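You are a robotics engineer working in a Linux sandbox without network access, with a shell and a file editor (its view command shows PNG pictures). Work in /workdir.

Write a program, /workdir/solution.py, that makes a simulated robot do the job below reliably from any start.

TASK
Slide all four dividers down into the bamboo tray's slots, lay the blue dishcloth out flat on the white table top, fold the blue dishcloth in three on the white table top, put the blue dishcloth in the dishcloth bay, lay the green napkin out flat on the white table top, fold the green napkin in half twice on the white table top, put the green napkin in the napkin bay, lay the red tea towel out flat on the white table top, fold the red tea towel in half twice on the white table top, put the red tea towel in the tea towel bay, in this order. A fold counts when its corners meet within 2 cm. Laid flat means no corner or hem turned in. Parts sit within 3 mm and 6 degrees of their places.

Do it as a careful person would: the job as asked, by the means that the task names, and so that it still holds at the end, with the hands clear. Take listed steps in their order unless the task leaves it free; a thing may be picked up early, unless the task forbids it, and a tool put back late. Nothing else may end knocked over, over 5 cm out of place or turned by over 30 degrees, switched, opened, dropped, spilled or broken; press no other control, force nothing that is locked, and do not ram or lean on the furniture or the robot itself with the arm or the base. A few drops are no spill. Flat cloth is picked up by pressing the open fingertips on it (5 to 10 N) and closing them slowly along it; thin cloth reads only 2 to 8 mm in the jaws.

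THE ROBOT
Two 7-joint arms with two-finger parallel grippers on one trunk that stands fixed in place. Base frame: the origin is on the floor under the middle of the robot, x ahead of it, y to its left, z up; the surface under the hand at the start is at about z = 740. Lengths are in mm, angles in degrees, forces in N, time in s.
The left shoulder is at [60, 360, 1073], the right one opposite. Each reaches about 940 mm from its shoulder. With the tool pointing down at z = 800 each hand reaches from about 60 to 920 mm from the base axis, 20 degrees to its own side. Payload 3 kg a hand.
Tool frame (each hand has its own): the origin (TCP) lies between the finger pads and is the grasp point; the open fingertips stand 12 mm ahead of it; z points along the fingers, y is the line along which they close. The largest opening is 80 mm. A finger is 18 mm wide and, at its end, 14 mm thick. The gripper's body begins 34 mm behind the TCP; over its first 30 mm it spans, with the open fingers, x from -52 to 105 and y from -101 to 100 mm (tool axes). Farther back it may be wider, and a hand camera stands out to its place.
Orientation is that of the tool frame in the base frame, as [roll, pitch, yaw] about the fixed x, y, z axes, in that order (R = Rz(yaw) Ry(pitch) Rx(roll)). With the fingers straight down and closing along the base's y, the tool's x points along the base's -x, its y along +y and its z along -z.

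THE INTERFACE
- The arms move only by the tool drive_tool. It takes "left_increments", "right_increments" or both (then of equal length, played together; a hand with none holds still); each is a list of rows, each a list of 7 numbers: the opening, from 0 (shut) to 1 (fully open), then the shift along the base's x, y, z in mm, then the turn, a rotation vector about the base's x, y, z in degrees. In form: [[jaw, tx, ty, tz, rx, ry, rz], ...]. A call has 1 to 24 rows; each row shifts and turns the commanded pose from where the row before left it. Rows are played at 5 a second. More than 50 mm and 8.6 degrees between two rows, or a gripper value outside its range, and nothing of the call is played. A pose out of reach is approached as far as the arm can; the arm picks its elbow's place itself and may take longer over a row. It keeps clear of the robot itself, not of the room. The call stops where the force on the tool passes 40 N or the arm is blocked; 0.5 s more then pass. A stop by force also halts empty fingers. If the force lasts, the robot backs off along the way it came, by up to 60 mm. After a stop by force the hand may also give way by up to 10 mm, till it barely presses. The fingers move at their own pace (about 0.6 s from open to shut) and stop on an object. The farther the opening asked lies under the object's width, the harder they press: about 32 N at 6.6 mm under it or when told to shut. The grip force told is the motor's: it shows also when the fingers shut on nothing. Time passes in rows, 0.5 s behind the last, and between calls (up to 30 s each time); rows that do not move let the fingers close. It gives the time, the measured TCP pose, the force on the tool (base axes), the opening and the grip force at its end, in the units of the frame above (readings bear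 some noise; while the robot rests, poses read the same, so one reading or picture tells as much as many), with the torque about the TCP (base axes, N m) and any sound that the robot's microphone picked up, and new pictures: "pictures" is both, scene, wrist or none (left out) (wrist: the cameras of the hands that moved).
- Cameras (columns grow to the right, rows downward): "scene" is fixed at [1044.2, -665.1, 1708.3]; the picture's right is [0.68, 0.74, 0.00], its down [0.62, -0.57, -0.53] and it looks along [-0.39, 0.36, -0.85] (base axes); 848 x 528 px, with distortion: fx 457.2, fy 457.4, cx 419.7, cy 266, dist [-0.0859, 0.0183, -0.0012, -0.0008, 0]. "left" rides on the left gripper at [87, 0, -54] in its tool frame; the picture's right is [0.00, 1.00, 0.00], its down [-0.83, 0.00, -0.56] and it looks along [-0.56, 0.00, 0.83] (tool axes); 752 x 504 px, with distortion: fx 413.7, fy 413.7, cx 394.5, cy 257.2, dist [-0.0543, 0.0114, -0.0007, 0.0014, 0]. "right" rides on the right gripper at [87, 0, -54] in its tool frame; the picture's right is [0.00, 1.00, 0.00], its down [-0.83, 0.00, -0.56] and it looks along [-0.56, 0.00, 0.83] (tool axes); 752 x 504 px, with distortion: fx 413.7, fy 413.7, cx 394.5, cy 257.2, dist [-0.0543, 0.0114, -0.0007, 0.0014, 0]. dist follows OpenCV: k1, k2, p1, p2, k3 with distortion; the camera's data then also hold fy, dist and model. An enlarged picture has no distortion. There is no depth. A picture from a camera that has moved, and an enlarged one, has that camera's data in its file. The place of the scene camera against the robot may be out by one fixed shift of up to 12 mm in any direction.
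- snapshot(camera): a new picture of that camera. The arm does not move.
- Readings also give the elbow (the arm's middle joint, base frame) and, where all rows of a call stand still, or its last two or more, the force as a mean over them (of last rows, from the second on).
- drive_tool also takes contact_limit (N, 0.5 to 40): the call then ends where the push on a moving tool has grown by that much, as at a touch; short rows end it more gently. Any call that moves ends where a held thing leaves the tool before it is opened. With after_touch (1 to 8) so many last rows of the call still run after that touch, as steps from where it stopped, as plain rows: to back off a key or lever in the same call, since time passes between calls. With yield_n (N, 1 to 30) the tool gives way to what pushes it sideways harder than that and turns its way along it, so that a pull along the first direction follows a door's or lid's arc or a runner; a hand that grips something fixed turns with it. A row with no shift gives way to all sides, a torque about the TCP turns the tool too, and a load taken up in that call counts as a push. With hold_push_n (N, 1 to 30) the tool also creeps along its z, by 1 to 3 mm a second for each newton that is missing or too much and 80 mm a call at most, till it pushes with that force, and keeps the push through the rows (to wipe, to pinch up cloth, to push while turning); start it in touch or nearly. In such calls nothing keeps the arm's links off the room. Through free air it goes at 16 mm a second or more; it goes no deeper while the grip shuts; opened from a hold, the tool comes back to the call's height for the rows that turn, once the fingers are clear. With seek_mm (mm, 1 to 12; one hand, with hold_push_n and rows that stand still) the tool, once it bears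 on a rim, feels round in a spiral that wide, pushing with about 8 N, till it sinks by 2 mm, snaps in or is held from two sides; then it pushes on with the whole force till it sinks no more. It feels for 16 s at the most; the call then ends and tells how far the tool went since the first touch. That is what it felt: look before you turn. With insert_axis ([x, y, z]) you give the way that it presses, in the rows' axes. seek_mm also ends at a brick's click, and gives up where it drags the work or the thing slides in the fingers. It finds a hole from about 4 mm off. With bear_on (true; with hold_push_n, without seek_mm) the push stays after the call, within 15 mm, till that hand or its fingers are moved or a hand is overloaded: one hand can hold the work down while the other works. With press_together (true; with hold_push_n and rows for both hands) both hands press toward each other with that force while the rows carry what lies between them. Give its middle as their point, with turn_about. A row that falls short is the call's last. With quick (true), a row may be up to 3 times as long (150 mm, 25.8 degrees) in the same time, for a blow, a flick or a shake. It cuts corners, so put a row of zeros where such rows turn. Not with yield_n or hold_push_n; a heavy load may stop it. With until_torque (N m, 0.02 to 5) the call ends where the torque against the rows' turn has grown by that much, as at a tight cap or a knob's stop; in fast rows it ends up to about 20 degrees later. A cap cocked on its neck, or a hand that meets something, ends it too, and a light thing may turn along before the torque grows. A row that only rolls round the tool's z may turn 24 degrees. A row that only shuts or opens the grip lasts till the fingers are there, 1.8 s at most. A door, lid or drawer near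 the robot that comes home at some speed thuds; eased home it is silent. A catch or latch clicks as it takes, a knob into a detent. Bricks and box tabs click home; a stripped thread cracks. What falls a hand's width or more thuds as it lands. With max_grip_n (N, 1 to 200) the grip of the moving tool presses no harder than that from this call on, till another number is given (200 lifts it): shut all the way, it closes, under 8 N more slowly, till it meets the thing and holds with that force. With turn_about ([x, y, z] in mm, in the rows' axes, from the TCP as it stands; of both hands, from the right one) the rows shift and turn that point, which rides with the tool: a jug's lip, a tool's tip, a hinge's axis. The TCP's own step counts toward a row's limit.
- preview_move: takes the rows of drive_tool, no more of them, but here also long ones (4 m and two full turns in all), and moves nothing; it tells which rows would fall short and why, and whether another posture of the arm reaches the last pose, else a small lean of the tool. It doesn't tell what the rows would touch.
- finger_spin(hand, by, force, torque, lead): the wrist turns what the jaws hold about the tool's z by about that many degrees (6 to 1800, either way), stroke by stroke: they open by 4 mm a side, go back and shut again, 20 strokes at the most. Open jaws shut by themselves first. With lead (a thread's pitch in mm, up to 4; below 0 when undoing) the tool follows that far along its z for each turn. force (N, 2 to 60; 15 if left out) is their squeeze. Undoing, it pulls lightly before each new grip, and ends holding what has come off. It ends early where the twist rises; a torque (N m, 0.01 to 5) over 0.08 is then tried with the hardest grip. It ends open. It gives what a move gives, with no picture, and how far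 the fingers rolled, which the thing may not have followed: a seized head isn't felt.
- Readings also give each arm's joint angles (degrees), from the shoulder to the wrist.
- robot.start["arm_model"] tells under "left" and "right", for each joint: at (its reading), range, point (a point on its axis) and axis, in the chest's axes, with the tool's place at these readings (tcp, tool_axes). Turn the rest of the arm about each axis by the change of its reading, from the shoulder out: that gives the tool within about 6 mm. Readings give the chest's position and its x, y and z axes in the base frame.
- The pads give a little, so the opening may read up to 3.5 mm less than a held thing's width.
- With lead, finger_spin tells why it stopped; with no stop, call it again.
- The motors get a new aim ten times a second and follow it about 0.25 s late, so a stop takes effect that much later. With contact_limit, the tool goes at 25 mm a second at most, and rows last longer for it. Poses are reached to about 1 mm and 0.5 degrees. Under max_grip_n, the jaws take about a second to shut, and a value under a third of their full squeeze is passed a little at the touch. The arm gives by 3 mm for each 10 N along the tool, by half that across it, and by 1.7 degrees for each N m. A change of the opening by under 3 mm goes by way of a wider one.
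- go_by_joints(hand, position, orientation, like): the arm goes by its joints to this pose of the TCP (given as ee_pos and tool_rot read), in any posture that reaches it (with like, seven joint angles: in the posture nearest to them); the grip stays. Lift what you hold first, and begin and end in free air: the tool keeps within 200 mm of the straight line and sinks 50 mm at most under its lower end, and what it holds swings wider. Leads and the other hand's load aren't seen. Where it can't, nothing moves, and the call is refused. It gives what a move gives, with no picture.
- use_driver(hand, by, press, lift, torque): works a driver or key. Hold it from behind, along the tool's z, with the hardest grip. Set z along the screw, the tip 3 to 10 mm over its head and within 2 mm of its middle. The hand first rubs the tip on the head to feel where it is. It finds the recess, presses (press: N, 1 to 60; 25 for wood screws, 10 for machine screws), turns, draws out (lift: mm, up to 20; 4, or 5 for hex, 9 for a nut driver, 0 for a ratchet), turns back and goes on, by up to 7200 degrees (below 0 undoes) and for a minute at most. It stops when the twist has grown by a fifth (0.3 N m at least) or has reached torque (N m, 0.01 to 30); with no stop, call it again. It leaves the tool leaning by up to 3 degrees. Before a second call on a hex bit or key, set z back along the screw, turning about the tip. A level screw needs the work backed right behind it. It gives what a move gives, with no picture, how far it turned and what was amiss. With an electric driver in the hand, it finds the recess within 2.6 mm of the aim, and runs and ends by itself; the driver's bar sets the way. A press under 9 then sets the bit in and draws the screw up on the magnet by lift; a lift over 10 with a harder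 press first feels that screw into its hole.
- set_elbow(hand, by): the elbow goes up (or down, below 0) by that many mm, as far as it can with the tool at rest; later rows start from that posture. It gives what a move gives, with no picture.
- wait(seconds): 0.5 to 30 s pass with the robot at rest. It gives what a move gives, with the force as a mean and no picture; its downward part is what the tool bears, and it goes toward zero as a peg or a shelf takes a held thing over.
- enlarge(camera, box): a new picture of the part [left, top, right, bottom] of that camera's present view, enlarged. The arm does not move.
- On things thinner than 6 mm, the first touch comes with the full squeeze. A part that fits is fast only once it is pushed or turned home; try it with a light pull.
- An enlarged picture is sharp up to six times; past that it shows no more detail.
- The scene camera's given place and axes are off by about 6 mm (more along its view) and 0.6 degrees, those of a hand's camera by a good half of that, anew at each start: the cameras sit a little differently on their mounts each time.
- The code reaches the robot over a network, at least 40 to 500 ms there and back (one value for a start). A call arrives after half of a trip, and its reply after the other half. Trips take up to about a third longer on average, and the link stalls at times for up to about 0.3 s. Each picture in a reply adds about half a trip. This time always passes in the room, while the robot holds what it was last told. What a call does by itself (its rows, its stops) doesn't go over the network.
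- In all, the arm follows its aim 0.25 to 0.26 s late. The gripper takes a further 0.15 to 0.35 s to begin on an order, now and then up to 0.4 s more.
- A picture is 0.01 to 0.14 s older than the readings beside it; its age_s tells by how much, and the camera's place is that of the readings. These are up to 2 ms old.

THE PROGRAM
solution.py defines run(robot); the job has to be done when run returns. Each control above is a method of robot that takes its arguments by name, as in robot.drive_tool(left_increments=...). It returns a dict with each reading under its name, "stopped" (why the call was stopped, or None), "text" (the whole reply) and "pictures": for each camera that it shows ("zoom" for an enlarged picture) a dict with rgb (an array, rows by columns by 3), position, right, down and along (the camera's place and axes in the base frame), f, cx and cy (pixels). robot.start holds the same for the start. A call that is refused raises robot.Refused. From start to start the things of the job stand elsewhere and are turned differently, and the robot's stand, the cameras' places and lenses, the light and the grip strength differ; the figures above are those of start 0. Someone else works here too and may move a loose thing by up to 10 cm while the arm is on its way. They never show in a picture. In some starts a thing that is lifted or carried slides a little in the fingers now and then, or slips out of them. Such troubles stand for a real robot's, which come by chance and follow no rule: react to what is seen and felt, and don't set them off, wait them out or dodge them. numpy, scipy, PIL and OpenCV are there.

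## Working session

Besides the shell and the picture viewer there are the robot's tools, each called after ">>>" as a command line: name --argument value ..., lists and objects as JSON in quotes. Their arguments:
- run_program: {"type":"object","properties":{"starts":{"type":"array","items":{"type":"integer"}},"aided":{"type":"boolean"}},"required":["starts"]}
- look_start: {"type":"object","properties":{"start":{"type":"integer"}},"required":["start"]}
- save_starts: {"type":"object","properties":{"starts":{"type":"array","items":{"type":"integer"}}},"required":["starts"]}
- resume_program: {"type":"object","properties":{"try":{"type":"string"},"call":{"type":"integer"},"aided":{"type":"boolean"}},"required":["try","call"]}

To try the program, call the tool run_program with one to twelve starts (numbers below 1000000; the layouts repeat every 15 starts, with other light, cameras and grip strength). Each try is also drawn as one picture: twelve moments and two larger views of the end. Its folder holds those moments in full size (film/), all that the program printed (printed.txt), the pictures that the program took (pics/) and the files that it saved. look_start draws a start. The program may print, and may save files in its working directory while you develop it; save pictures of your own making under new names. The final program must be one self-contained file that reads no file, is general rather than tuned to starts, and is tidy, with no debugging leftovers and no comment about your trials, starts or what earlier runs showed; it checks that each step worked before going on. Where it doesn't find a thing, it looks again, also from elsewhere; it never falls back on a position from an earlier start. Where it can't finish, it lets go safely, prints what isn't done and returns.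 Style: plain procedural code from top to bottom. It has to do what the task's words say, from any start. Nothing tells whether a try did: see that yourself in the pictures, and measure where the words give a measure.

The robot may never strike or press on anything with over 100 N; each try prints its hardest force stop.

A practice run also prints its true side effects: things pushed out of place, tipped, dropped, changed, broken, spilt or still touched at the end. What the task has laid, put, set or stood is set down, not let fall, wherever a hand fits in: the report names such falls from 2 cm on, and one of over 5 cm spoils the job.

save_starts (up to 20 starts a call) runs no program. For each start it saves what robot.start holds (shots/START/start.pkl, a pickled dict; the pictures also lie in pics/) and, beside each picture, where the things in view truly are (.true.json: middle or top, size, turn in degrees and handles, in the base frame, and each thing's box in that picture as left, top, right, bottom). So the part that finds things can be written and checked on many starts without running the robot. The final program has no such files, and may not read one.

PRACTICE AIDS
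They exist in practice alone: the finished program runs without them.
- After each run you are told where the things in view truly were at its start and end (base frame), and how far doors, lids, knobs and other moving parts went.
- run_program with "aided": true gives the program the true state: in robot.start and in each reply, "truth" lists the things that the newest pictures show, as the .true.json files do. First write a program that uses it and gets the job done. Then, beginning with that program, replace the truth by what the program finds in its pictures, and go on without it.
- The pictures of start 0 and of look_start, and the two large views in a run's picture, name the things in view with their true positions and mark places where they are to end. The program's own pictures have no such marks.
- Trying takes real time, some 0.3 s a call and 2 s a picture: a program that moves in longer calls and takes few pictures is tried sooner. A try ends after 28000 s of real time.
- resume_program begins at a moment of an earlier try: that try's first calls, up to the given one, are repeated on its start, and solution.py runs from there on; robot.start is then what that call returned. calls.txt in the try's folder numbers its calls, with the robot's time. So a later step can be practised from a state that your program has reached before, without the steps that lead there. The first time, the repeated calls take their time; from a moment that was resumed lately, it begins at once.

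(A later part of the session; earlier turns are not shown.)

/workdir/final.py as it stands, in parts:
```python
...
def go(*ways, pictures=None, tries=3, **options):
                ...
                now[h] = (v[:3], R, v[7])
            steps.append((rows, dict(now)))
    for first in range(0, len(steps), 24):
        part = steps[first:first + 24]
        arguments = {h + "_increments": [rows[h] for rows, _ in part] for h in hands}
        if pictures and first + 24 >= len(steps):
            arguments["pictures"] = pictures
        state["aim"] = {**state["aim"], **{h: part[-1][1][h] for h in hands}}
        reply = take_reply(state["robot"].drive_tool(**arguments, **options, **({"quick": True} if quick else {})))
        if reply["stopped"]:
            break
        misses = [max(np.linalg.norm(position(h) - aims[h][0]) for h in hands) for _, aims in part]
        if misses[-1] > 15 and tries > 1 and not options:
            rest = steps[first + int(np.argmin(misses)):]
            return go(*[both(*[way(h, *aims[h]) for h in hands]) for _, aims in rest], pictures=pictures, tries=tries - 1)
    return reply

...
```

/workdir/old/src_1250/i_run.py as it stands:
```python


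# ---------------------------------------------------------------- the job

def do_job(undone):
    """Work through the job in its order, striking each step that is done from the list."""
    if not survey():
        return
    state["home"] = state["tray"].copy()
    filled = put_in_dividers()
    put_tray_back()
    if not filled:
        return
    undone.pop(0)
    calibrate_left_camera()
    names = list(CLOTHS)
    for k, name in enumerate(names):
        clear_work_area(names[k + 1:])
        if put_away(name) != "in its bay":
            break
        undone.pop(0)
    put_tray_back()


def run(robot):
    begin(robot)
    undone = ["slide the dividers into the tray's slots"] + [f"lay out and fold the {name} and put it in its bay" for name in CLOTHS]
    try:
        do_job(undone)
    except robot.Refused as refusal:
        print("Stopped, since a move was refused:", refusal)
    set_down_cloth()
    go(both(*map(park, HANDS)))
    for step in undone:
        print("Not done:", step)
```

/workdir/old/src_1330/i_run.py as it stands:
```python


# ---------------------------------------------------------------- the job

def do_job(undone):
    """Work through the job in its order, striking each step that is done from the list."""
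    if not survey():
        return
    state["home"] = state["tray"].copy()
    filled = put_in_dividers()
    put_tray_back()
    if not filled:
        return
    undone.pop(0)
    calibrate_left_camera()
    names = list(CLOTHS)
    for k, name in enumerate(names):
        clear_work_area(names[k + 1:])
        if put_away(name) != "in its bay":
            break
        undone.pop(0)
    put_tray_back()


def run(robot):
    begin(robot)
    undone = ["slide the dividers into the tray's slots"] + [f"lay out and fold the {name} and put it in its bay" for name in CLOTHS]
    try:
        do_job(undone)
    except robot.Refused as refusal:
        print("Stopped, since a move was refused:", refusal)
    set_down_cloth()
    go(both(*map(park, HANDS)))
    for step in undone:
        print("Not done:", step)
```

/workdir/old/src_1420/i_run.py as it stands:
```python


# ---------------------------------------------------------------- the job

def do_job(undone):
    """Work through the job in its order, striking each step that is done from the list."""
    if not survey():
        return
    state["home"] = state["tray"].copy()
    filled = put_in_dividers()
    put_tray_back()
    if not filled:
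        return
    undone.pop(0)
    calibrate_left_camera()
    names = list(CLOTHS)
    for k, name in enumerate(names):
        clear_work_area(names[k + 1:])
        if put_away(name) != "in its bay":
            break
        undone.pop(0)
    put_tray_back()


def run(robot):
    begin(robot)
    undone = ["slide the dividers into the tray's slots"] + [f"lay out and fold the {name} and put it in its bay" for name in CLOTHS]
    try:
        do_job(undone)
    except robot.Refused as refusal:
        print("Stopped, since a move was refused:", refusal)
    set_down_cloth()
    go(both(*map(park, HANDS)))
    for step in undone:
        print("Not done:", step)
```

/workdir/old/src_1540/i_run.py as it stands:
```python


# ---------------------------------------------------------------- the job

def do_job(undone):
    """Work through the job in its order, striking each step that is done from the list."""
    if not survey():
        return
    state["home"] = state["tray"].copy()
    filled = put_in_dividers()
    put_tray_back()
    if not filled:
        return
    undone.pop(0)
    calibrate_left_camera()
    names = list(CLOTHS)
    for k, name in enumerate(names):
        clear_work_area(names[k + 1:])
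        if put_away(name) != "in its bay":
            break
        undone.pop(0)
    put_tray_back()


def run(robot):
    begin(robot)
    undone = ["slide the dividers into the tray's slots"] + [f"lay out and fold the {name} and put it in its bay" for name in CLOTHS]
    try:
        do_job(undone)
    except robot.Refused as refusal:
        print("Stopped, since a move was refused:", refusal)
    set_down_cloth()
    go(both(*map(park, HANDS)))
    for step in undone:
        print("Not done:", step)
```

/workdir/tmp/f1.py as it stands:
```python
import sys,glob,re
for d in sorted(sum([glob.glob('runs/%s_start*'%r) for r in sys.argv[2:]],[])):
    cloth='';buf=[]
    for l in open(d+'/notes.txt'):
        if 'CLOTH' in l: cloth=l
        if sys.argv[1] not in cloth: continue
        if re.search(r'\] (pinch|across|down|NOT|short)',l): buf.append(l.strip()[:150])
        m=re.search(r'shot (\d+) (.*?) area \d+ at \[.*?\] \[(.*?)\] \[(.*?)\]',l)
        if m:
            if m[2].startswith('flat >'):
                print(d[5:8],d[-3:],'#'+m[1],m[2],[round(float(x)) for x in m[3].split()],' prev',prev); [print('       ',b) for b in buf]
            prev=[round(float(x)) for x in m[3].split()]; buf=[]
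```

View /workdir/tmp/m1.png

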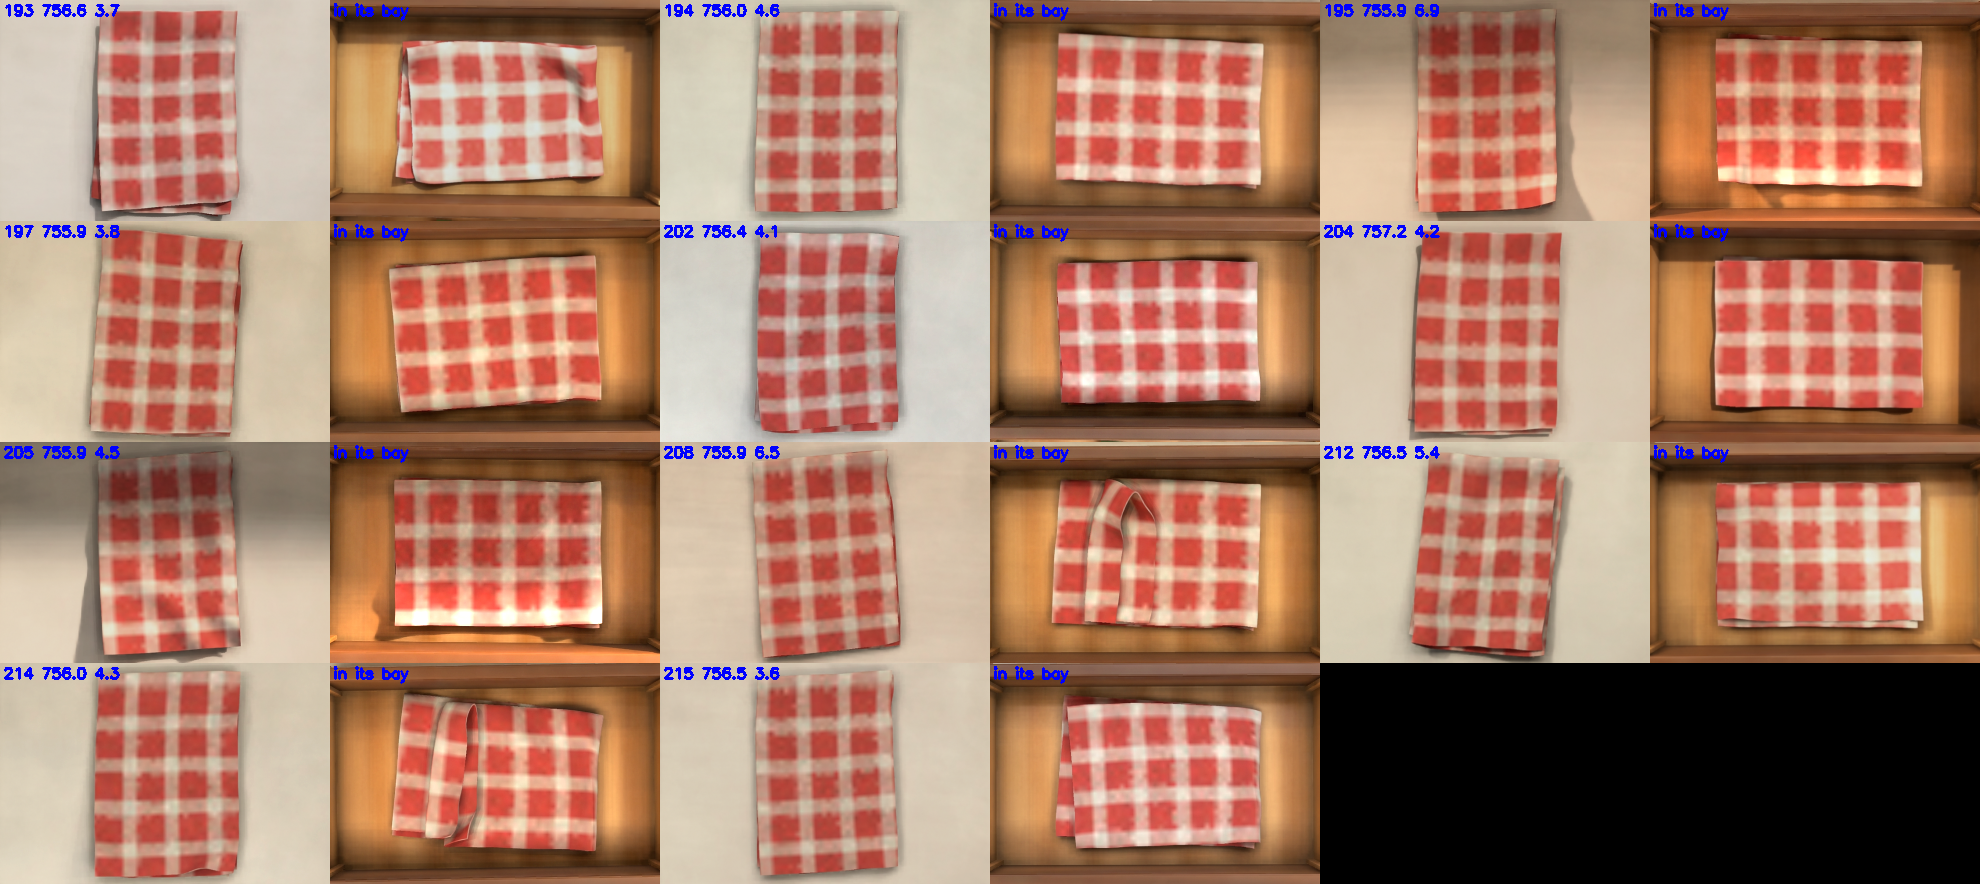

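View /workdir/tmp/m.png

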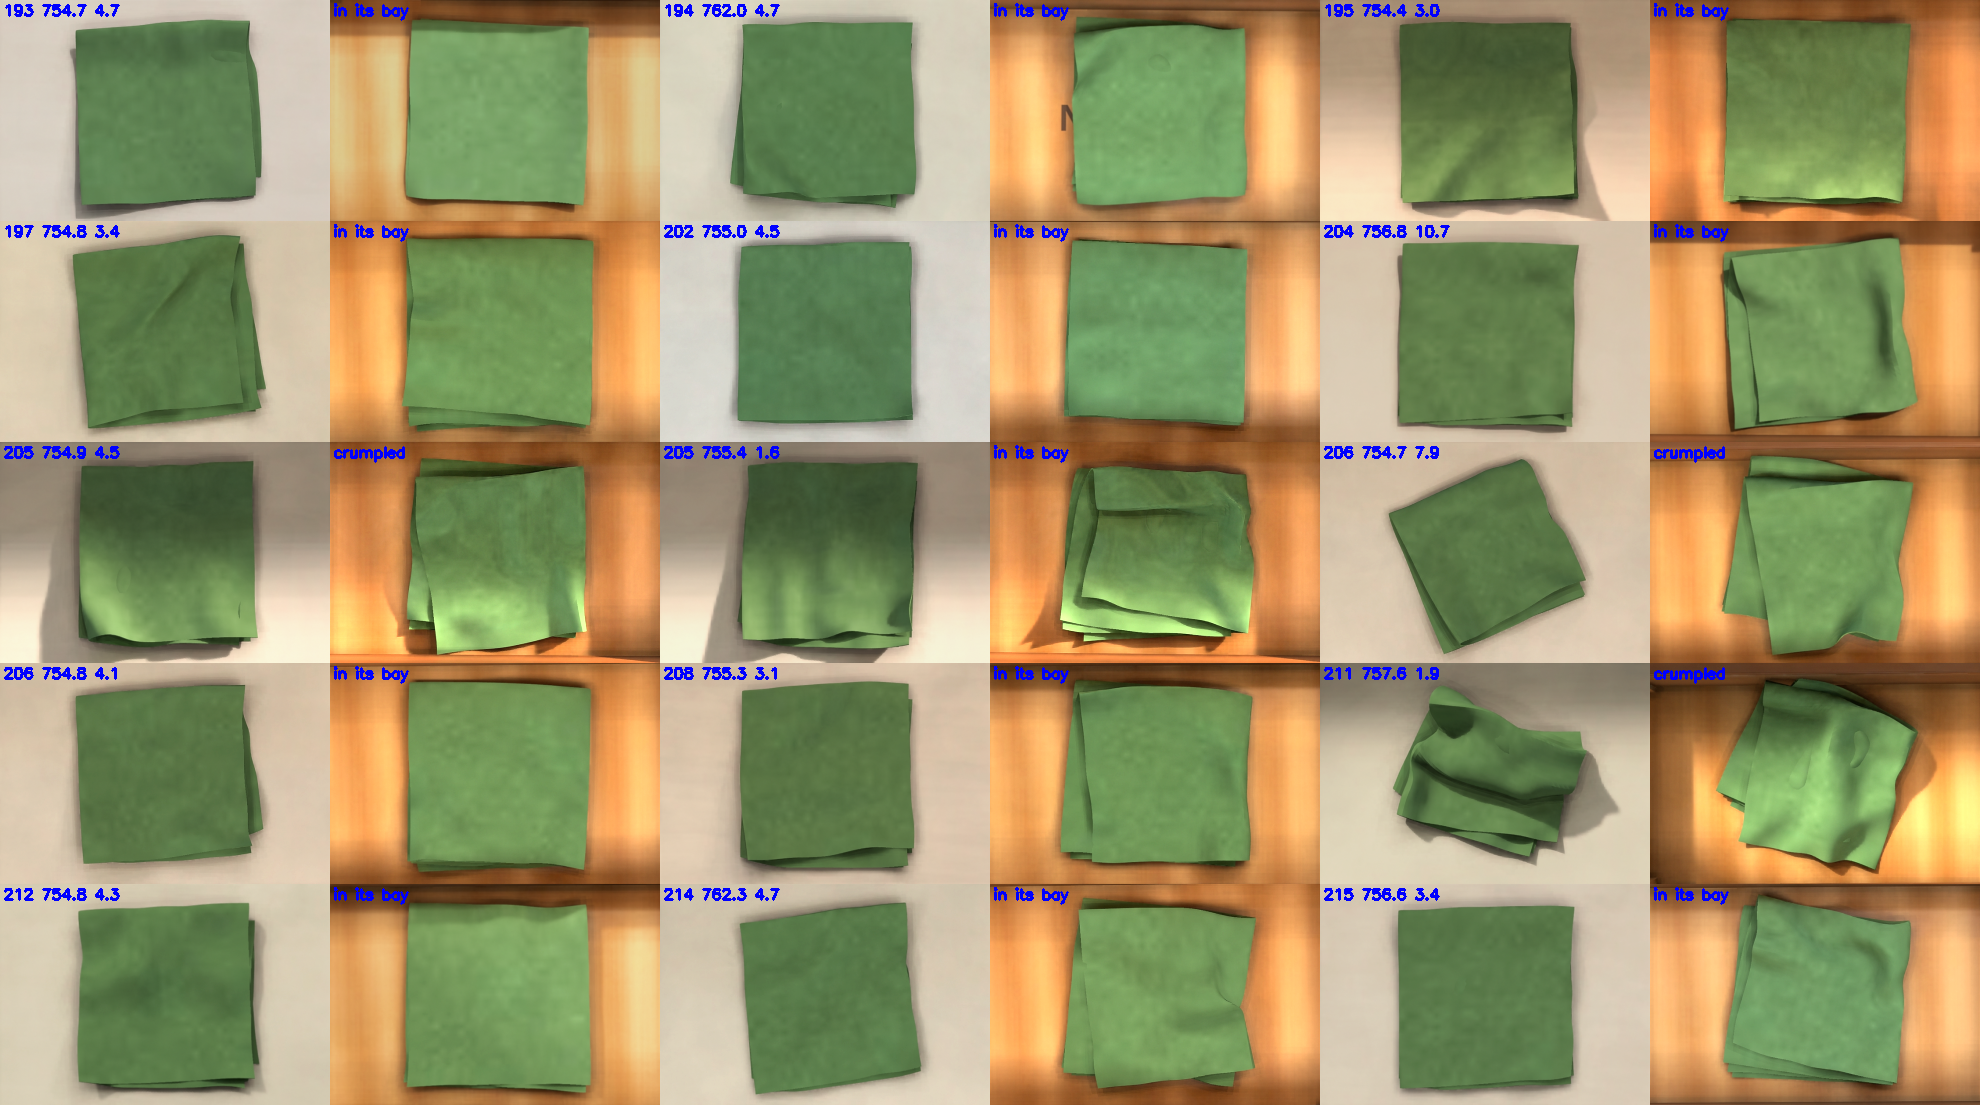

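```bash
cd /workdir && for d in runs/04[01]_start*; do grep -E "pushed" $d/notes.txt | while read l; do n=$(echo $l | sed 's/^\[\([0-9]*\) .*/\1/'); echo "${d: -3} $l" | cut -c1-150; sed -n "$((n-1)),$((n+1))p" $d/calls.log | sed 's/real [0-9]* //; s/ j \[[^]]*\]//; s/stops so far[^/]*//; s/drive_tool//' | cut -c1-200; done; done 2>/dev/null | head -120; cat src/i_run.py
```

```text
193 [181 486] pushed 754.7 4.7 None
180 sim 482.1  rows 5 {'hold_push_n': 3} | r [739.7, 46.2, 754.6] [-179.9, 0.0, -87.3] f [0.2, -0.2, 1.39] w 39.8
181 sim 485.6  rows 11 {'hold_push_n': 3} | r [723.4, 45.5, 754.7] [-179.9, 0.2, -87.2] f [0.52, 0.03, 2.55] w 4.7
182 sim 491.4  rows 24 {} | r [723.2, -255.2, 817.6] [179.9, -0.2, -178.0] f [-0.5, 0.1, -1.1] w 4.4
193 [274 755] pushed 756.6 3.7 None
273 sim 751.8  rows 5 {'hold_push_n': 3} | r [738.2, 48.6, 755.7] [180.0, 0.0, -90.4] f [0.01, -0.17, 2.17] w 40.0 || 
274 sim 755.3  rows 11 {'hold_push_n': 3} | r [723.0, 48.7, 756.6] [-179.9, 0.1, -90.3] f [0.55, -0.29, 3.14] w 3.7 || 
275 sim 761.1  rows 24 {} | r [738.1, -369.4, 818.8] [179.9, 0.1, -175.5] f [-0.5, 1.3, 0.1] w 3.6 || 
194 [224 598] pushed 756.0 4.6 None
223 sim 594.8  rows 5 {'hold_push_n': 3} | r [737.2, 43.4, 755.9] [179.9, 0.1, -90.8] f [-0.03, 0.19, 0.66] w 40.0
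224 sim 598.2  rows 11 {'hold_push_n': 3} | r [720.7, 43.1, 756.0] [-179.8, 0.3, -90.7] f [0.73, -0.32, 2.64] w 4.6
225 sim 604.9  rows 24 {} | r [738.8, -372.3, 817.4] [180.0, 0.0, -176.5] f [-0.1, 0.0, 1.1] w 4.3
194 [307 847] pushed 762.0 4.7 None
306 sim 843.0  rows 5 {'hold_push_n': 3} | r [651.0, 47.9, 754.9] [179.8, 0.2, -91.4] f [0.07, 0.01, 0.32] w 40.5
307 sim 847.1  rows 11 {'hold_push_n': 3} | r [635.7, 49.1, 762.0] [-179.9, -0.3, -91.6] f [-0.18, -0.54, 6.45] w 4.7
308 sim 852.9  rows 24 {} | r [562.6, -260.0, 816.2] [-179.9, 0.2, -179.9] f [0.1, -0.4, 0.5] w 2.6
195 [240 614] pushed 754.4 3.0 None
239 sim 611.1  rows 5 {'hold_push_n': 3} | r [738.3, -56.1, 754.6] [-179.8, -0.1, -89.0] f [-0.04, -0.05, 2.34] w 40.0 || 
240 sim 614.4  rows 11 {'hold_push_n': 3} | r [723.6, -56.6, 754.4] [179.7, -0.1, -89.0] f [1.03, 0.1, 3.31] w 3.0 || 
241 sim 620.1  rows 24 {} | r [727.5, -356.1, 817.0] [179.8, 0.0, -178.2] f [-0.1, -0.1, -0.9] w 2.9 || 
195 [369 970] pushed 755.9 6.9 None
368 sim 966.2  rows 5 {'hold_push_n': 3} | r [739.3, -53.0, 755.8] [179.8, 0.4, -90.6] f [-0.36, -0.23, 1.37] w 40.0 || 
369 sim 969.7  rows 11 {'hold_push_n': 3} | r [722.6, -53.5, 755.9] [179.8, 0.2, -90.4] f [1.43, -0.04, 3.59] w 6.9 || 
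370 sim 975.6  rows 24 {} | r [736.9, -472.3, 817.4] [-179.8, -0.3, -175.8] f [-0.8, 0.1, 0.4] w 4.2 || 
197 [287 618] pushed 755.9 3.8 None
286 sim 614.3  rows 5 {'hold_push_n': 3} | r [752.1, -57.6, 756.1] [-179.7, 0.1, -93.6] f [-0.35, -0.08, 1.38] w 39.8 || 
287 sim 617.7  rows 11 {'hold_push_n': 3} | r [736.0, -57.2, 755.9] [-179.7, 0.0, -93.2] f [0.98, -0.01, 3.16] w 3.8 || 
288 sim 623.3  rows 24 {} | r [735.7, -483.2, 813.8] [-179.7, 0.2, -176.2] f [-1.2, -0.3, -0.2] w 3.9 || 
197 [378 861] pushed 754.8 3.4 None
377 sim 858.0  rows 5 {'hold_push_n': 3} | r [657.4, -52.9, 754.9] [179.9, 0.0, -81.8] f [-0.1, 0.04, 0.79] w 40.1 || 
378 sim 861.0  rows 11 {'hold_push_n': 3} | r [641.5, -55.1, 754.8] [179.6, 0.0, -81.9] f [0.62, -0.11, 2.67] w 3.4 || 
379 sim 866.7  rows 24 {} | r [557.9, -345.5, 812.5] [-179.8, -0.1, -177.8] f [0.1, 0.8, -0.6] w 3.2 || 
202 [207 497] pushed 755.0 4.5 None
206 sim 493.5  rows 5 {'hold_push_n': 3} | r [739.0, -3.5, 754.6] [179.8, 0.0, -90.1] f [-0.27, -0.26, 2.79] w 39.9 || 
207 sim 496.8  rows 11 {'hold_push_n': 3} | r [722.4, -3.9, 755.0] [-180.0, 0.0, -90.1] f [0.78, -0.41, 2.8] w 4.5 || 
208 sim 502.4  rows 24 {} | r [728.0, -302.9, 816.3] [-180.0, 0.1, -178.0] f [-0.4, 0.4, -0.3] w 4.4 || 
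202 [320 803] pushed 756.4 4.1 None
319 sim 799.3  rows 5 {'hold_push_n': 3} | r [734.0, -1.4, 756.1] [179.9, 0.1, -89.7] f [0.09, -0.04, 0.67] w 39.9 || 
320 sim 802.6  rows 11 {'hold_push_n': 3} | r [718.4, -1.0, 756.4] [-179.9, 0.0, -89.8] f [1.19, -0.16, 2.72] w 4.1 || 
321 sim 808.4  rows 24 {} | r [738.0, -417.0, 818.1] [-179.9, -0.2, -175.8] f [-1.0, 0.0, -0.2] w 4.0 || 
204 [458 1134] pushed 756.8 10.7 None
457 sim 1130.4  rows 5 {'hold_push_n': 3} | r [735.2, 49.7, 754.5] [179.8, 0.0, -91.3] f [-0.01, -0.16, 2.44] w 39.9 || 
458 sim 1133.7  rows 11 {'hold_push_n': 3} | r [718.4, 50.5, 756.8] [-179.8, 0.0, -91.4] f [1.07, 0.05, 4.36] w 10.7 || 
459 sim 1139.2  rows 24 {} | r [727.9, -246.0, 811.3] [-179.9, -0.1, -177.9] f [0.0, 0.2, 0.3] w 8.0 || 
204 [674 1706] pushed 757.2 4.2 None
673 sim 1702.4  rows 5 {'hold_push_n': 3} | r [733.0, 50.0, 756.1] [-179.9, 0.0, -92.6] f [0.09, 0.07, 0.78] w 40.0 || 
674 sim 1705.7  rows 11 {'hold_push_n': 3} | r [716.9, 50.7, 757.2] [-179.9, -0.1, -92.5] f [0.65, -0.2, 3.36] w 4.2 || 
675 sim 1711.2  rows 24 {} | r [735.4, -366.0, 819.5] [179.8, 0.0, -176.4] f [0.0, 0.4, 0.5] w 4.0 || 
205 [253 594] pushed 754.9 4.5 None
252 sim 590.5  rows 5 {'hold_push_n': 3} | r [737.2, 50.1, 755.2] [-180.0, 0.1, -89.6] f [0.04, -0.1, 0.36] w 39.6 || 
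253 sim 593.7  rows 11 {'hold_push_n': 3} | r [721.7, 49.8, 754.9] [-180.0, 0.3, -89.6] f [0.47, -0.5, 2.86] w 4.5 || 
254 sim 599.1  rows 24 {} | r [729.5, -247.0, 809.8] [180.0, -0.1, -178.3] f [0.1, 0.4, 0.0] w 4.4 || 
205 [382 912] pushed 755.4 1.6 None
381 sim 909.0  rows 5 {'hold_push_n': 3} | r [740.5, 46.0, 754.6] [179.9, 0.1, -92.9] f [-0.31, -0.22, 2.98] w 39.8 || 
382 sim 912.2  rows 11 {'hold_push_n': 3} | r [724.0, 46.9, 755.4] [-179.9, 0.1, -93.0] f [0.39, -0.49, 2.21] w 1.6 || 
383 sim 917.6  rows 24 {} | r [732.4, -249.6, 812.2] [-179.8, -0.1, -177.7] f [0.8, 0.1, -0.7] w 1.6 || 
205 [531 1283] pushed 755.9 4.5 None
530 sim 1280.3  rows 5 {'hold_push_n': 3} | r [742.4, 49.5, 755.9] [-180.0, -0.1, -88.1] f [0.22, -0.03, 1.15] w 40.3 || 
531 sim 1283.3  rows 11 {'hold_push_n': 3} | r [726.3, 48.6, 755.9] [179.9, 0.2, -88.0] f [0.94, 0.07, 3.01] w 4.5 || 
532 sim 1288.7  rows 24 {} | r [736.6, -369.1, 818.4] [179.9, 0.1, -176.1] f [0.7, 1.1, -0.1] w 4.4 || 
206 [364 828] pushed 754.7 7.9 None
363 sim 824.8  rows 5 {'hold_push_n': 3} | r [714.9, 65.9, 755.0] [180.0, -0.2, -65.4] f [0.09, -0.21, 0.73] w 40.1 || 
364 sim 827.8  rows 11 {'hold_push_n': 3} | r [700.1, 59.1, 754.7] [179.7, -0.3, -65.3] f [0.78, 0.36, 3.63] w 7.9 || 
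365 sim 833.9  rows 24 {} | r [730.9, -218.9, 788.9] [179.9, 0.1, -174.1] f [-0.1, 0.5, -0.1] w 2.5 || 
206 [783 1812] pushed 754.8 4.1 None
782 sim 1808.5  rows 5 {'hold_push_n': 3} | r [738.5, 50.5, 755.4] [-179.8, 0.3, -84.1] f [0.21, 0.11, 0.12] w 39.9 || 
783 sim 1811.7  rows 11 {'hold_push_n': 3} | r [723.2, 48.6, 754.8] [-179.8, 0.4, -84.1] f [0.82, 0.17, 2.47] w 4.1 || 
784 sim 1817.2  rows 24 {} | r [729.4, -251.4, 811.9] [-179.9, -0.2, -177.6] f [-0.2, -1.0, 0.4] w 4.0 || 
208 [534 1293] pushed 755.3 3.1 None
533 sim 1289.8  rows 5 {'hold_push_n': 3} | r [746.0, 48.0, 754.9] [179.9, 0.1, -89.1] f [-0.45, -0.13, 2.53] w 40.0 || 
534 sim 1293.0  rows 11 {'hold_push_n': 3} | r [729.4, 47.8, 755.3] [179.9, 0.1, -89.1] f [0.97, 0.04, 2.73] w 3.1 || 
535 sim 1298.6  rows 24 {} | r [728.7, -253.7, 815.9] [-179.9, -0.2, -177.3] f [-0.1, 1.3, -1.0] w 3.1 || 
208 [696 1719] pushed 755.9 6.5 None
695 sim 1715.8  rows 5 {'hold_push_n': 3} | r [739.5, 45.7, 756.2] [179.7, -0.1, -86.3] f [0.31, 0.24, 0.29] w 39.9 || 
696 sim 1719.0  rows 11 {'hold_push_n': 3} | r [723.3, 45.3, 755.9] [179.9, -0.1, -86.3] f [0.9, 0.28, 2.57] w 6.5 || 
697 sim 1724.5  rows 24 {} | r [738.3, -372.1, 817.2] [179.9, 0.0, -175.7] f [-0.3, -0.2, -0.1] w 4.4 || 
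211 [514 1363] pushed 757.6 1.9 None
513 sim 1359.5  rows 5 {'hold_push_n': 3} | r [730.2, -56.4, 757.3] [-179.8, 0.1, -114.6] f [-0.27, -0.24, 1.05] w 39.9 || 
514 sim 1363.0  rows 11 {'hold_push_n': 3} | r [716.8, -50.6, 757.6] [-179.9, 0.0, -114.7] f [0.7, -0.27, 2.9] w 1.9 || 
515 sim 1368.7  rows 24 {} | r [726.6, -373.7, 825.3] [-180.0, -0.1, 179.1] f [0.2, 0.0, -0.8] w 1.9 || 
212 [377 840] pushed 754.8 4.3 None
376 sim 836.7  rows 5 {'hold_push_n': 3} | r [752.9, -53.2, 755.0] [-179.9, 0.0, -90.2] f [-0.19, -0.34, 2.6] w 39.5 || 
377 sim 839.7  rows 11 {'hold_push_n': 3} | r [737.1, -53.0, 754.8] [-179.6, -0.1, -90.2] f [0.3, -0.42, 2.96] w 4.3 || 
378 sim 845.1  rows 24 {} | r [724.1, -370.3, 828.3] [180.0, 0.1, -178.3] f [0.0, 0.2, -0.6] w 4.1 || 
212 [662 1547] pushed 756.5 5.4 None
661 sim 1543.4  rows 5 {'hold_push_n': 3} | r [742.5, -61.3, 755.7] [-180.0, -0.3, -96.4] f [-0.35, -0.06, 2.48] w 40.7 || 
662 sim 1546.6  rows 11 {'hold_push_n': 3} | r [726.3, -60.1, 756.5] [179.9, 0.0, -96.4] f [0.78, -0.3, 3.6] w 5.4 || 
663 sim 1552.0  rows 24 {} | r [735.6, -505.6, 809.2] [179.8, 0.1, -176.5] f [0.5, 0.9, -0.1] w 4.8 || 
214 [325 730] pushed 762.3 4.7 None
324 sim 727.1  rows 5 {'hold_push_n': 3} | r [740.6, 57.3, 754.9] [-179.9, 0.2, -84.7] f [0.32, -0.06, 2.53] w 39.8
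325 sim 730.1  rows 11 {'hold_push_n': 3} | r [725.1, 55.9, 762.3] [-179.9, 0.3, -84.6] f [1.75, -0.65, 6.36] w 4.7
326 sim 735.6  rows 24 {} | r [721.8, -245.9, 806.2] [180.0, -0.3, -177.7] f [0.5, 0.1, 0.1] w 3.3
214 [439 1021] pushed 756.0 4.3 None
438 sim 1017.9  rows 5 {'hold_push_n': 3} | r [735.4, 45.5, 755.7] [179.8, -0.3, -91.0] f [-0.58, -0.23, 2.71] w 40.2 || 
439 sim 1021.1  rows 11 {'hold_push_n': 3} | r [719.9, 45.1, 756.0] [-179.9, -0.2, -91.3] f [1.02, 0.15, 2.73] w 4.3 || 
440 sim 1026.6  rows 24 {} | r [738.4, -371.9, 817.6] [-179.8, 0.0, -175.5] f [-1.2, 1.1, -0.8] w 3.6 || 
215 [318 692] pushed 756.6 3.4 None
317 sim 688.5  rows 5 {'hold_push_n': 3} | r [741.6, 50.2, 754.9] [-180.0, -0.2, -89.3] f [0.09, -0.06, 1.02] w 39.5 || 
318 sim 691.7  rows 11 {'hold_push_n': 3} | r [726.0, 50.2, 756.6] [179.8, -0.2, -89.3] f [0.8, 0.02, 2.9] w 3.4 || 
319 sim 697.0  rows 24 {} | r [729.3, -248.9, 812.1] [-180.0, 0.1, -177.9] f [-0.9, -0.3, 0.0] w 3.4 || 
215 [477 1092] pushed 756.5 3.6 None
476 sim 1088.6  rows 5 {'hold_push_n': 3} | r [733.2, 46.1, 755.8] [179.9, 0.1, -88.7] f [-0.13, -0.19, 0.75] w 39.8 || 
477 sim 1091.7  rows 11 {'hold_push_n': 3} | r [717.3, 46.1, 756.5] [-179.9, 0.3, -88.7] f [0.63, 0.16, 3.12] w 3.6 || 
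478 sim 1097.1  rows 24 {} | r [735.3, -370.9, 816.9] [179.7, 0.2, -175.9] f [-0.6, 0.6, -0.9] w 3.6 || 


# ---------------------------------------------------------------- the job

def do_job():
    """Work through the job in its order, till a step can't be done."""
    state["home"] = state["tray"].copy()
    done = put_in_dividers()
    put_tray_back()
    calibrate_left_camera()
    for name in CLOTHS:
        if done:
            note("CLOTH", name)
            done = put_away(name) == "in its bay"
            note("RESULT", name, done)
            put_tray_back()


def left_undone():
    """Take a last look at the tray, and list what isn't as the job asks."""
    view, undone = locate_tray(), []
    if view is None:
        return ["the last check, since the tray wasn't found"]
    edges = [len(fit_outline([view], [divider], state["tray"], (2,), free=[])[1]) for divider in tray_shape()[len(TRAY):]]
    note("edges", edges)
    if len(edges) < 4 or min(edges) < 8:
        undone.append("slide all four dividers into the tray's slots")
    for name in CLOTHS:
        outline, _ = see_cloth(name, bay_place(name), 400)
        shot("last", outline, fold=True)
        if outline is None or stage_of(name, outline, 20) != "in its bay":
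            undone.append(f"lay out and fold the {name} and put it in its bay")
    return undone


def run(robot):
    begin(robot)
    undone = ["the whole job, since the tray wasn't found"]
    try:
        if survey():
            do_job()
            undone = left_undone()
    except robot.Refused as refusal:
        undone = [f"the rest of the job, since a move was refused: {refusal}"]
        set_down_cloth()
    go(both(*map(park, HANDS)))
    for step in undone:
        print("Not done:", step)
```

```bash
cd /workdir && grep -n "dividers\|bin_cloth\|calibrate" exp1[0-3].py | cut -c1-200; grep -n "way round" src/*.py | cut -c1-170; for r in 037 038 039; do grep -h "CLOTH" runs/${r}_*/notes.txt | awk '{printf "%s ", $2}'; echo; done; sed -n '/^def survey/,/^def [a-z_]*(/p' src/c_wood.py src/d_dividers.py; grep -n "BAYS =" -A3 src/*.py; cat ed.py; cat fake4.py | head -60
```

```text
exp11.py:36:            note('DIVIDERS', put_in_dividers()); put_tray_back()
exp11.py:40:        calibrate_left_camera()
exp11.py:41:        for other in names[:n]: dev.bin_cloth(globals(), other)
exp12.py:33:        dev.dump_dividers(globals())
exp12.py:34:        calibrate_left_camera()
exp12.py:35:        dev.bin_cloth(globals(), names[0])
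exp13.py:36:        dev.dump_dividers(globals())
exp13.py:37:        calibrate_left_camera()
exp13.py:38:        dev.bin_cloth(globals(), names[0])
src/c_wood.py:39:    return SLOTS[n] * state["way round"]
src/d_dividers.py:40:    state["way round"] = 1 if lettering[0] > lettering[1] else -1
src/h_folding.py:11:    return placed(state["tray"], [BAYS[name][0] * state["way round"], TRAY_WIDTH / 2 - inward, z - TABLE])
71] 74] 77] 71] 77] 89] 84] 83] 77] 79] 69] 
100] 89] 334] 96] 343] 96] 116] 89] 107] 95] 353] 132] 371] 104] 124] 100] 317] 
81] 105] 78] 99] 89] 106] 81] 106] 75] 101] 76] 141] 
def survey():
    """Find the table's edge and the tray, and learn how the right camera sits on its mount."""
    views, pose = [], None
    for target, tilt in (((700, -480), 24), ((620, -300), 0), ((620, -650), 0)):
        if pose is None:
            views.append(look("right", target, 500, 0, park("left"), tilts=(tilt,)))
            state["edge"] = table_edge(views)
            pose = None if state["edge"] is None else search_tray(views)
    if pose is None:
        return False
    for least in (30, 30, 20, 12):
        views = [look("right", pose[:2] + [20, 0], 420, 170),
                 look("right", pose[:2] + [0, 20], 420, 90),
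                 look("right", pose[:2] + [-80, 170], 420, 90),
                 look("right", pose[:2] + [-80, -150], 420, 90),
                 look("right", pose[:2] + [-100, 20], 300, 50, tilts=(34,)),
                 look("right", pose[:2] + [-110, 0], 380, 0, tilts=(20,))]
        pose = next(p for p in (search_tray(views[1:2]), search_tray(views), pose) if p is not None)
        pose = fit_outline(views[1:2], TRAY, pose, (16, 6))[0]
        pose, points, mount = fit_outline(views, TRAY, pose, (14, 8, 4, 2), calibrate=True)
        views = [remounted(v, mount) for v in views]
        if all(len(fit_outline([v], TRAY, pose, (2,), free=[])[1]) > least for v in views):
            break
    else:
        return False
    state["mount"]["right"] = mount
    state["edge"] = table_edge(views) or state["edge"]
    state["tray"] = pose
    labels = [placed(pose, [[(side * x + dx, y, TRAY_FLOOR) for y in range(-44, 45, 2)]
                            for x, _ in BAYS.values() for dx in (-5, 0, 5)]) for side in (1, -1)]
    lettering = [np.abs(np.diff(sample(views[1]["logs"], project(views[1], p))[..., 0], 2)).mean() for p in labels]
    state["way round"] = 1 if lettering[0] > lettering[1] else -1
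    note("calibrated", pose, len(points), mount, lettering, state["edge"])
    return True


def locate_tray():
src/c_wood.py:11:BAYS = {"blue dishcloth": (-177.0, 115.0), "green napkin": (-27.0, 161.0), "red tea towel": (150.0, 168.0)}
src/c_wood.py-12-DIVIDER_LENGTH, DIVIDER_THICKNESS, DIVIDER_HEIGHT = 299.0, 12.0, 41.0
src/c_wood.py-13-# Sunlight turns walnut as yellow as bamboo in the shade, so a divider is sought with three limits for its hue.
src/c_wood.py-14-DIVIDER_SHAPES = [[((-149.5, 149.5, -6, 6, -20.5, 20.5), lambda logs, hue=hue: is_walnut(logs, hue))] for hue in (44, 49, 55)]
import re
def sub(path, old, new):
    t=open(path).read(); assert t.count(old)==1,(path,old[:60],t.count(old)); open(path,'w').write(t.replace(old,new))
def func(path, name, new):
    t=open(path).read()
    m=re.search(r'^def %s\(.*?(?=^\n\n(?:def |# |[A-Z])|\Z)'%name,t,re.S|re.M); assert m,(name)
    open(path,'w').write(t[:m.start()]+new.strip('\n')+'\n'+t[m.end():])
"""Kinematic dry run of the cloth stage on scripted outlines: catches crashes, rows out of reach and hands too close."""
import sys, os, glob, fake, numpy as np, dev, cv2
from scipy.spatial.transform import Rotation
os.makedirs('/workdir/tmp/dry', exist_ok=True); os.chdir('/workdir/tmp/dry')
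ns = {}; dev.load_src(ns); dev.hooks(ns, False); st = ns['state']; h_ = ns['heading']
name = list(ns['CLOTHS'])[int(sys.argv[1])]; ty = float(sys.argv[2]); portrait = len(sys.argv) > 3
f = fake.Fake('/workdir/runs/027_start90', 0, lambda s, h: 3.2); d = f.drive_tool
taut = []
def drive(**kw):
    if kw.get('contact_limit') == 2.5:
        want = taut.pop(0); now = f.r['left_ee_pos'][1] - f.r['right_ee_pos'][1]; e = (want + 8 - now) / 2
        kw['left_increments'] = [[0, 0, e / 4, 0, 0, 0, 0]] * 4; kw['right_increments'] = [[0, 0, -e / 4, 0, 0, 0, 0]] * 4
    for h in ('left', 'right'):
        p = np.array(f.r[h + '_ee_pos']); R = Rotation.from_euler('xyz', f.r[h + '_tool_rot'], degrees=True); worst = (0,); lean = (0,); low = (999,)
        for row in kw.get(h + '_increments', []):
            p = p + row[1:4]; R = Rotation.from_rotvec(row[4:], degrees=True) * R; M = R.as_matrix()
            m = ns['reach_margin'](h, p, M); l = round(np.degrees(np.arccos(np.clip(-M[2, 2], -1, 1))))
            if m < worst[0]: worst = (m, p.round(), l)
            if l > lean[0] and row[0] == 0: lean = (l, p.round())
            z = min((p + M @ c)[2] for c in [(x, y, -34) for x in (-32, 32) for y in (-100, 100)] + [(105, y, -34) for y in (-30, 30)])
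            if z < low[0]: low = (round(z), p.round(), l)
        if worst[0] < -2: print('   OUT OF REACH', h, worst, sys._getframe(2).f_code.co_name)
        if lean[0] > 30: print('   lean', h, lean, sys._getframe(2).f_code.co_name)
        if low[0] < 755: print('   LOW BODY', h, low, sys._getframe(2).f_code.co_name)
    kw.pop('pictures', None); r = d(**kw); r['left_force'] = r['right_force'] = [0, 0, 7.]
    if kw.get('contact_limit') == 2.5: r['stopped'] = 'taut'
    return r
f.drive_tool = drive; f.wait = lambda **kw: f.r
ns['begin'](f); st.update(edge=460, tray=np.array([752, ty, 740, 0, 0, 0.]), filled=[0, 1, 2, 3]); st['way round'] = 1; st['home'] = st['tray'].copy()
y0 = ns['work_place'](0)[1]
def poly(q):
    q = [np.array([*p[:2], 742.]) for p in q]; n = len(q)
    if np.cross(q[1] - q[0], q[2] - q[1])[2] < 0: q = q[::-1]
    o = np.vstack([np.linspace(q[i], q[(i + 1) % n], int(np.linalg.norm(q[i] - q[(i + 1) % n])), endpoint=False) for i in range(n)])
    return ns['ndimage'].gaussian_filter1d(o, 1.5, axis=0, mode='wrap'), np.zeros(len(o), bool)
def rect(c, a, la, lb):
    return poly([np.array([*c, 742.]) + sa * la / 2 * h_(a) + sb * lb / 2 * h_(a + 90) for sa, sb in ((-1, -1), (1, -1), (1, 1), (-1, 1))])
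a, b = ns['CLOTHS'][name]['sides']; D = np.hypot(a, b); A, B = (b, a) if portrait else (a, b)
def holder(): return [h for h in ns['HANDS'] if ns['has_cloth'](h)][0]
def kite():
    h = holder(); p = ns['position'](h); t = -102 * ns['SIDE'][h]
    return poly([p, p + (D - 20) * h_(t), p + (a - 15) * h_(t + 35 * ns['SIDE'][h])])
def apex():
    h = holder(); p = ns['position'](h); t = ns['SPREAD_AXIS'][h] - 90 - 90 * ns['SIDE'][h]
    return poly([p, p + (D - 40) * h_(t), p + (B - 25) * h_(t - np.degrees(np.arctan2(A, B)) * ns['SIDE'][h])])
taut += [D - 40, B - 35, B - 20]; ns['weave_of'] = lambda *a: 0
line = min(ns['bay_place'](name)[0], 735)
script = [lambda: rect((700, y0 + 300), 20, 110, 130), kite, apex, lambda: rect((455 + (A - 50) / 2, y0), 0, A - 50, B), lambda: rect((490 + (A - 25) / 2, y0), 0, A - 25, B), lambda: rect((455 + (A - 50) / 2, y0), 0, A - 50, B),
          lambda: rect(((533 if name[0] == 'b' else 473 if portrait else 492) + A / 2, y0), 1, A, B)]
if name[0] == 'b': script += [lambda: rect((575, y0), 0, 85, 250)] * 2 + [lambda: rect(ns['bay_place'](name)[:2], 0, 85, 250)]
else: script += [lambda: rect((665, y0 + 20), 45, b, a / 2)] + [lambda: rect((670 - b / 4, y0), 0, b / 2, a / 2)] * 2 + [lambda: rect(ns['bay_place'](name)[:2], 90, b / 2, a / 2)]
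it = iter(script); ns['outline_of'] = lambda *a: next(it)(); ns['view_of'] = lambda h: None; ns['locate_tray'] = lambda: 1
ns["holds"] = lambda *a: True; ns["sample"] = lambda *a: np.zeros((3, 3, 3)); ns["project"] = lambda *a: 0; ns["view_of"] = lambda h: {"logs": 0}; cs = [float(os.environ.get("COV", 1)), 1, 1]; ns["share_on_table"] = lambda *a: cs.pop(0); ns["clear_work_area"] = lambda n: None
st['by end'] = bool(os.environ.get('END'))
print(ns['put_away'](name), f.r['right_ee_pos'], st['tray'])
```

```bash
cd /workdir && cp -r src old/src_1755 && cat exp13.py | sed -n '25,60p'; python3 tmp/f1.py blue 041 040 | grep -v "down\|pinch" | cut -c1-120
```

```text
plain_lay = lay_out_flat
def lay_out_flat(name, near, layered):
    return plain_lay(name, work_place(650) if state.get('refold') else near, layered or bool(state.get('refold')))
def run(robot):
    robot = dev.Logged(robot); begin(robot)
    k = state['k'] = int(os.getcwd().split('start')[-1])
    names = list(CLOTHS); name = names[1 + k % 2]
    state['watched'] = (); state['close ups'] = True
    state['lift'] = (30, 22)[k // 2 % 2]; state['inset'] = (1, 5, 1)[k // 4 % 3]
    try:
        survey(); state['home'] = state['tray'].copy()
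        dev.dump_dividers(globals())
        calibrate_left_camera()
        dev.bin_cloth(globals(), names[0])
        clear_work_area([names[2 - k % 2]])
        robot.cap = 680
        note('CLOTH', name)
        for _ in range(9):
            try:
                note('RESULT', name, put_away(name)); break
            except Done:
                state['refold'] = True
                if robot.now > 600: break
    except dev.Cap:
        note('CAPPED')
    except Exception:
        note(traceback.format_exc())
040 192 #9 flat > folded [83, 251, 81, 260]  prev [249, 248, 249, 249]
        [196 489] across [4.4, 3.9] [ 0.7 -3.1  0. ] [ 2.4 -5.4  0. ] [[-0.1, -0.2, 0.7], [-0.7, 0.1, 0.4]]
040 195 #7 flat > folded [83, 258, 86, 257]  prev [248, 247, 250, 248]
        [142 344] across [4.7, 4.7] [-0.1  0.2  0. ] [1.8 2.9 0. ] [[0.3, -0.2, 0.2], [-0.5, -0.4, 0.0]]
040 198 #8 flat > folded [85, 259, 82, 259]  prev [250, 249, 249, 246]
        [176 427] across [4.2, 4.1] [ 1.5 -0.4  0. ] [ 1.7 -0.2  0. ] [[0.0, 0.0, 0.2], [0.1, 0.0, 0.1]]
040 201 #7 flat > folded [84, 260, 84, 257]  prev [249, 248, 249, 249]
        [161 365] across [5.4, 3.9] [ 4.8 -0.7  0. ] [1.6 3.7 0. ] [[-0.5, 0.1, 0.0], [-1.0, 0.4, 0.4]]
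041 204 #9 flat > folded [77, 261, 97, 255]  prev [247, 242, 247, 246]
        [176 398] across [4.3, 4.8] [1.7 2.  0. ] [1.8 0.7 0. ] [[-0.8, 0.5, 1.3], [0.7, -0.1, 0.3]]
041 204 #19 flat > crumpled [76, 255, 99, 258]  prev [247, 247, 248, 246]
        [275 652] across [4.5, 4.0] [0.4 2.3 0. ] [ 3.2 -0.   0. ] [[0.1, 0.5, 0.4], [-0.2, 0.5, 0.5]]
041 204 #25 flat > folded [94, 253, 96, 254]  prev [247, 244, 247, 245]
        [331 797] across [6.2, 6.2] [0.5 0.1 0. ] [ 0.4 -0.2  0. ] [[0.3, 0.9, 0.9], [0.8, 0.4, -0.2]]
041 205 #8 flat > folded [80, 254, 83, 258]  prev [250, 249, 252, 247]
        [157 353] across [4.4, 5.9] [ 0.8 -0.   0. ] [ 0.8 -0.1  0. ] [[0.4, 0.2, 0.0], [-0.3, 0.2, -0.9]]
041 206 #7 flat > crumpled [79, 256, 100, 252]  prev [248, 244, 247, 248]
        [179 384] across [5.6, 3.9] [0.9 1.1 0. ] [ 3.2 -0.9  0. ] [[1.0, -0.6, 0.3], [0.1, 0.0, 0.2]]
041 206 #13 flat > folded [95, 262, 89, 250]  prev [245, 242, 248, 247]
        [236 520] across [4.1, 5.5] [-0.5 -0.7  0. ] [-0.2  2.   0. ] [[0.4, -0.2, -0.1], [0.6, -0.8, 0.5]]
041 207 #7 flat > folded [83, 258, 85, 260]  prev [250, 250, 251, 246]
        [172 378] across [4.2, 4.2] [-0.  -0.8  0. ] [ 1.8 -1.1  0. ] [[0.4, -0.3, 1.4], [-0.6, -0.9, -0.3]]
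041 208 #9 flat > folded [80, 257, 82, 259]  prev [248, 248, 248, 248]
        [203 440] across [4.7, 5.0] [2.8 2.1 0. ] [2.2 0.  0. ] [[-1.1, 0.3, 0.3], [0.0, 0.8, 1.1]]
041 209 #7 flat > folded [93, 256, 84, 257]  prev [246, 248, 246, 247]
        [293 688] across [5.4, 4.1] [0.5 5.5 0. ] [-0.8  1.4  0. ] [[0.1, 0.0, 0.6], [-0.5, -0.1, 0.2]]
041 210 #11 flat > folded [80, 255, 88, 261]  prev [248, 248, 247, 249]
        [264 615] across [4.4, 4.2] [0.5 0.4 0. ] [ 0.6 -1.7  0. ] [[-0.1, -0.4, 0.0], [0.4, -0.4, 0.6]]
041 211 #7 flat > folded [83, 260, 84, 257]  prev [248, 249, 253, 247]
        [162 384] across [4.0, 5.8] [ 1.8 -1.6  0. ] [2.1 0.5 0. ] [[0.1, 0.2, 0.6], [0.1, -0.3, 0.9]]
041 212 #9 flat > folded [81, 256, 85, 257]  prev [250, 249, 252, 248]
        [253 541] across [4.2, 4.4] [2.9 0.4 0. ] [ 3.7 -0.7  0. ] [[-0.2, 0.1, -1.1], [-0.1, -0.3, 0.7]]
041 213 #7 flat > crumpled [78, 258, 101, 256]  prev [249, 248, 248, 248]
        [186 405] across [4.5, 4.1] [-2.2  2.4  0. ] [3.4 5.1 0. ] [[0.8, -1.6, 0.1], [-0.6, 1.2, 0.2]]
041 213 #23 flat > folded [82, 256, 82, 255]  prev [249, 246, 248, 247]
        [371 865] across [4.7, 4.5] [ 5.9 -0.5  0. ] [ 0.7 -0.7  0. ] [[0.4, -1.0, 0.8], [-0.4, 0.0, 0.0]]
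041 214 #9 flat > folded [93, 255, 92, 257]  prev [248, 247, 249, 248]
        [209 442] across [4.0, 4.5] [0.6 0.2 0. ] [0.5 0.1 0. ] [[0.6, -0.2, -0.6], [0.5, -0.1, 0.6]]
041 215 #11 flat > folded [82, 258, 82, 258]  prev [248, 248, 248, 248]
        [216 447] across [6.5, 6.3] [3.1 0.8 0. ] [1.1 0.2 0. ] [[0.0, 0.1, -0.6], [-0.2, 0.4, 0.1]]
```

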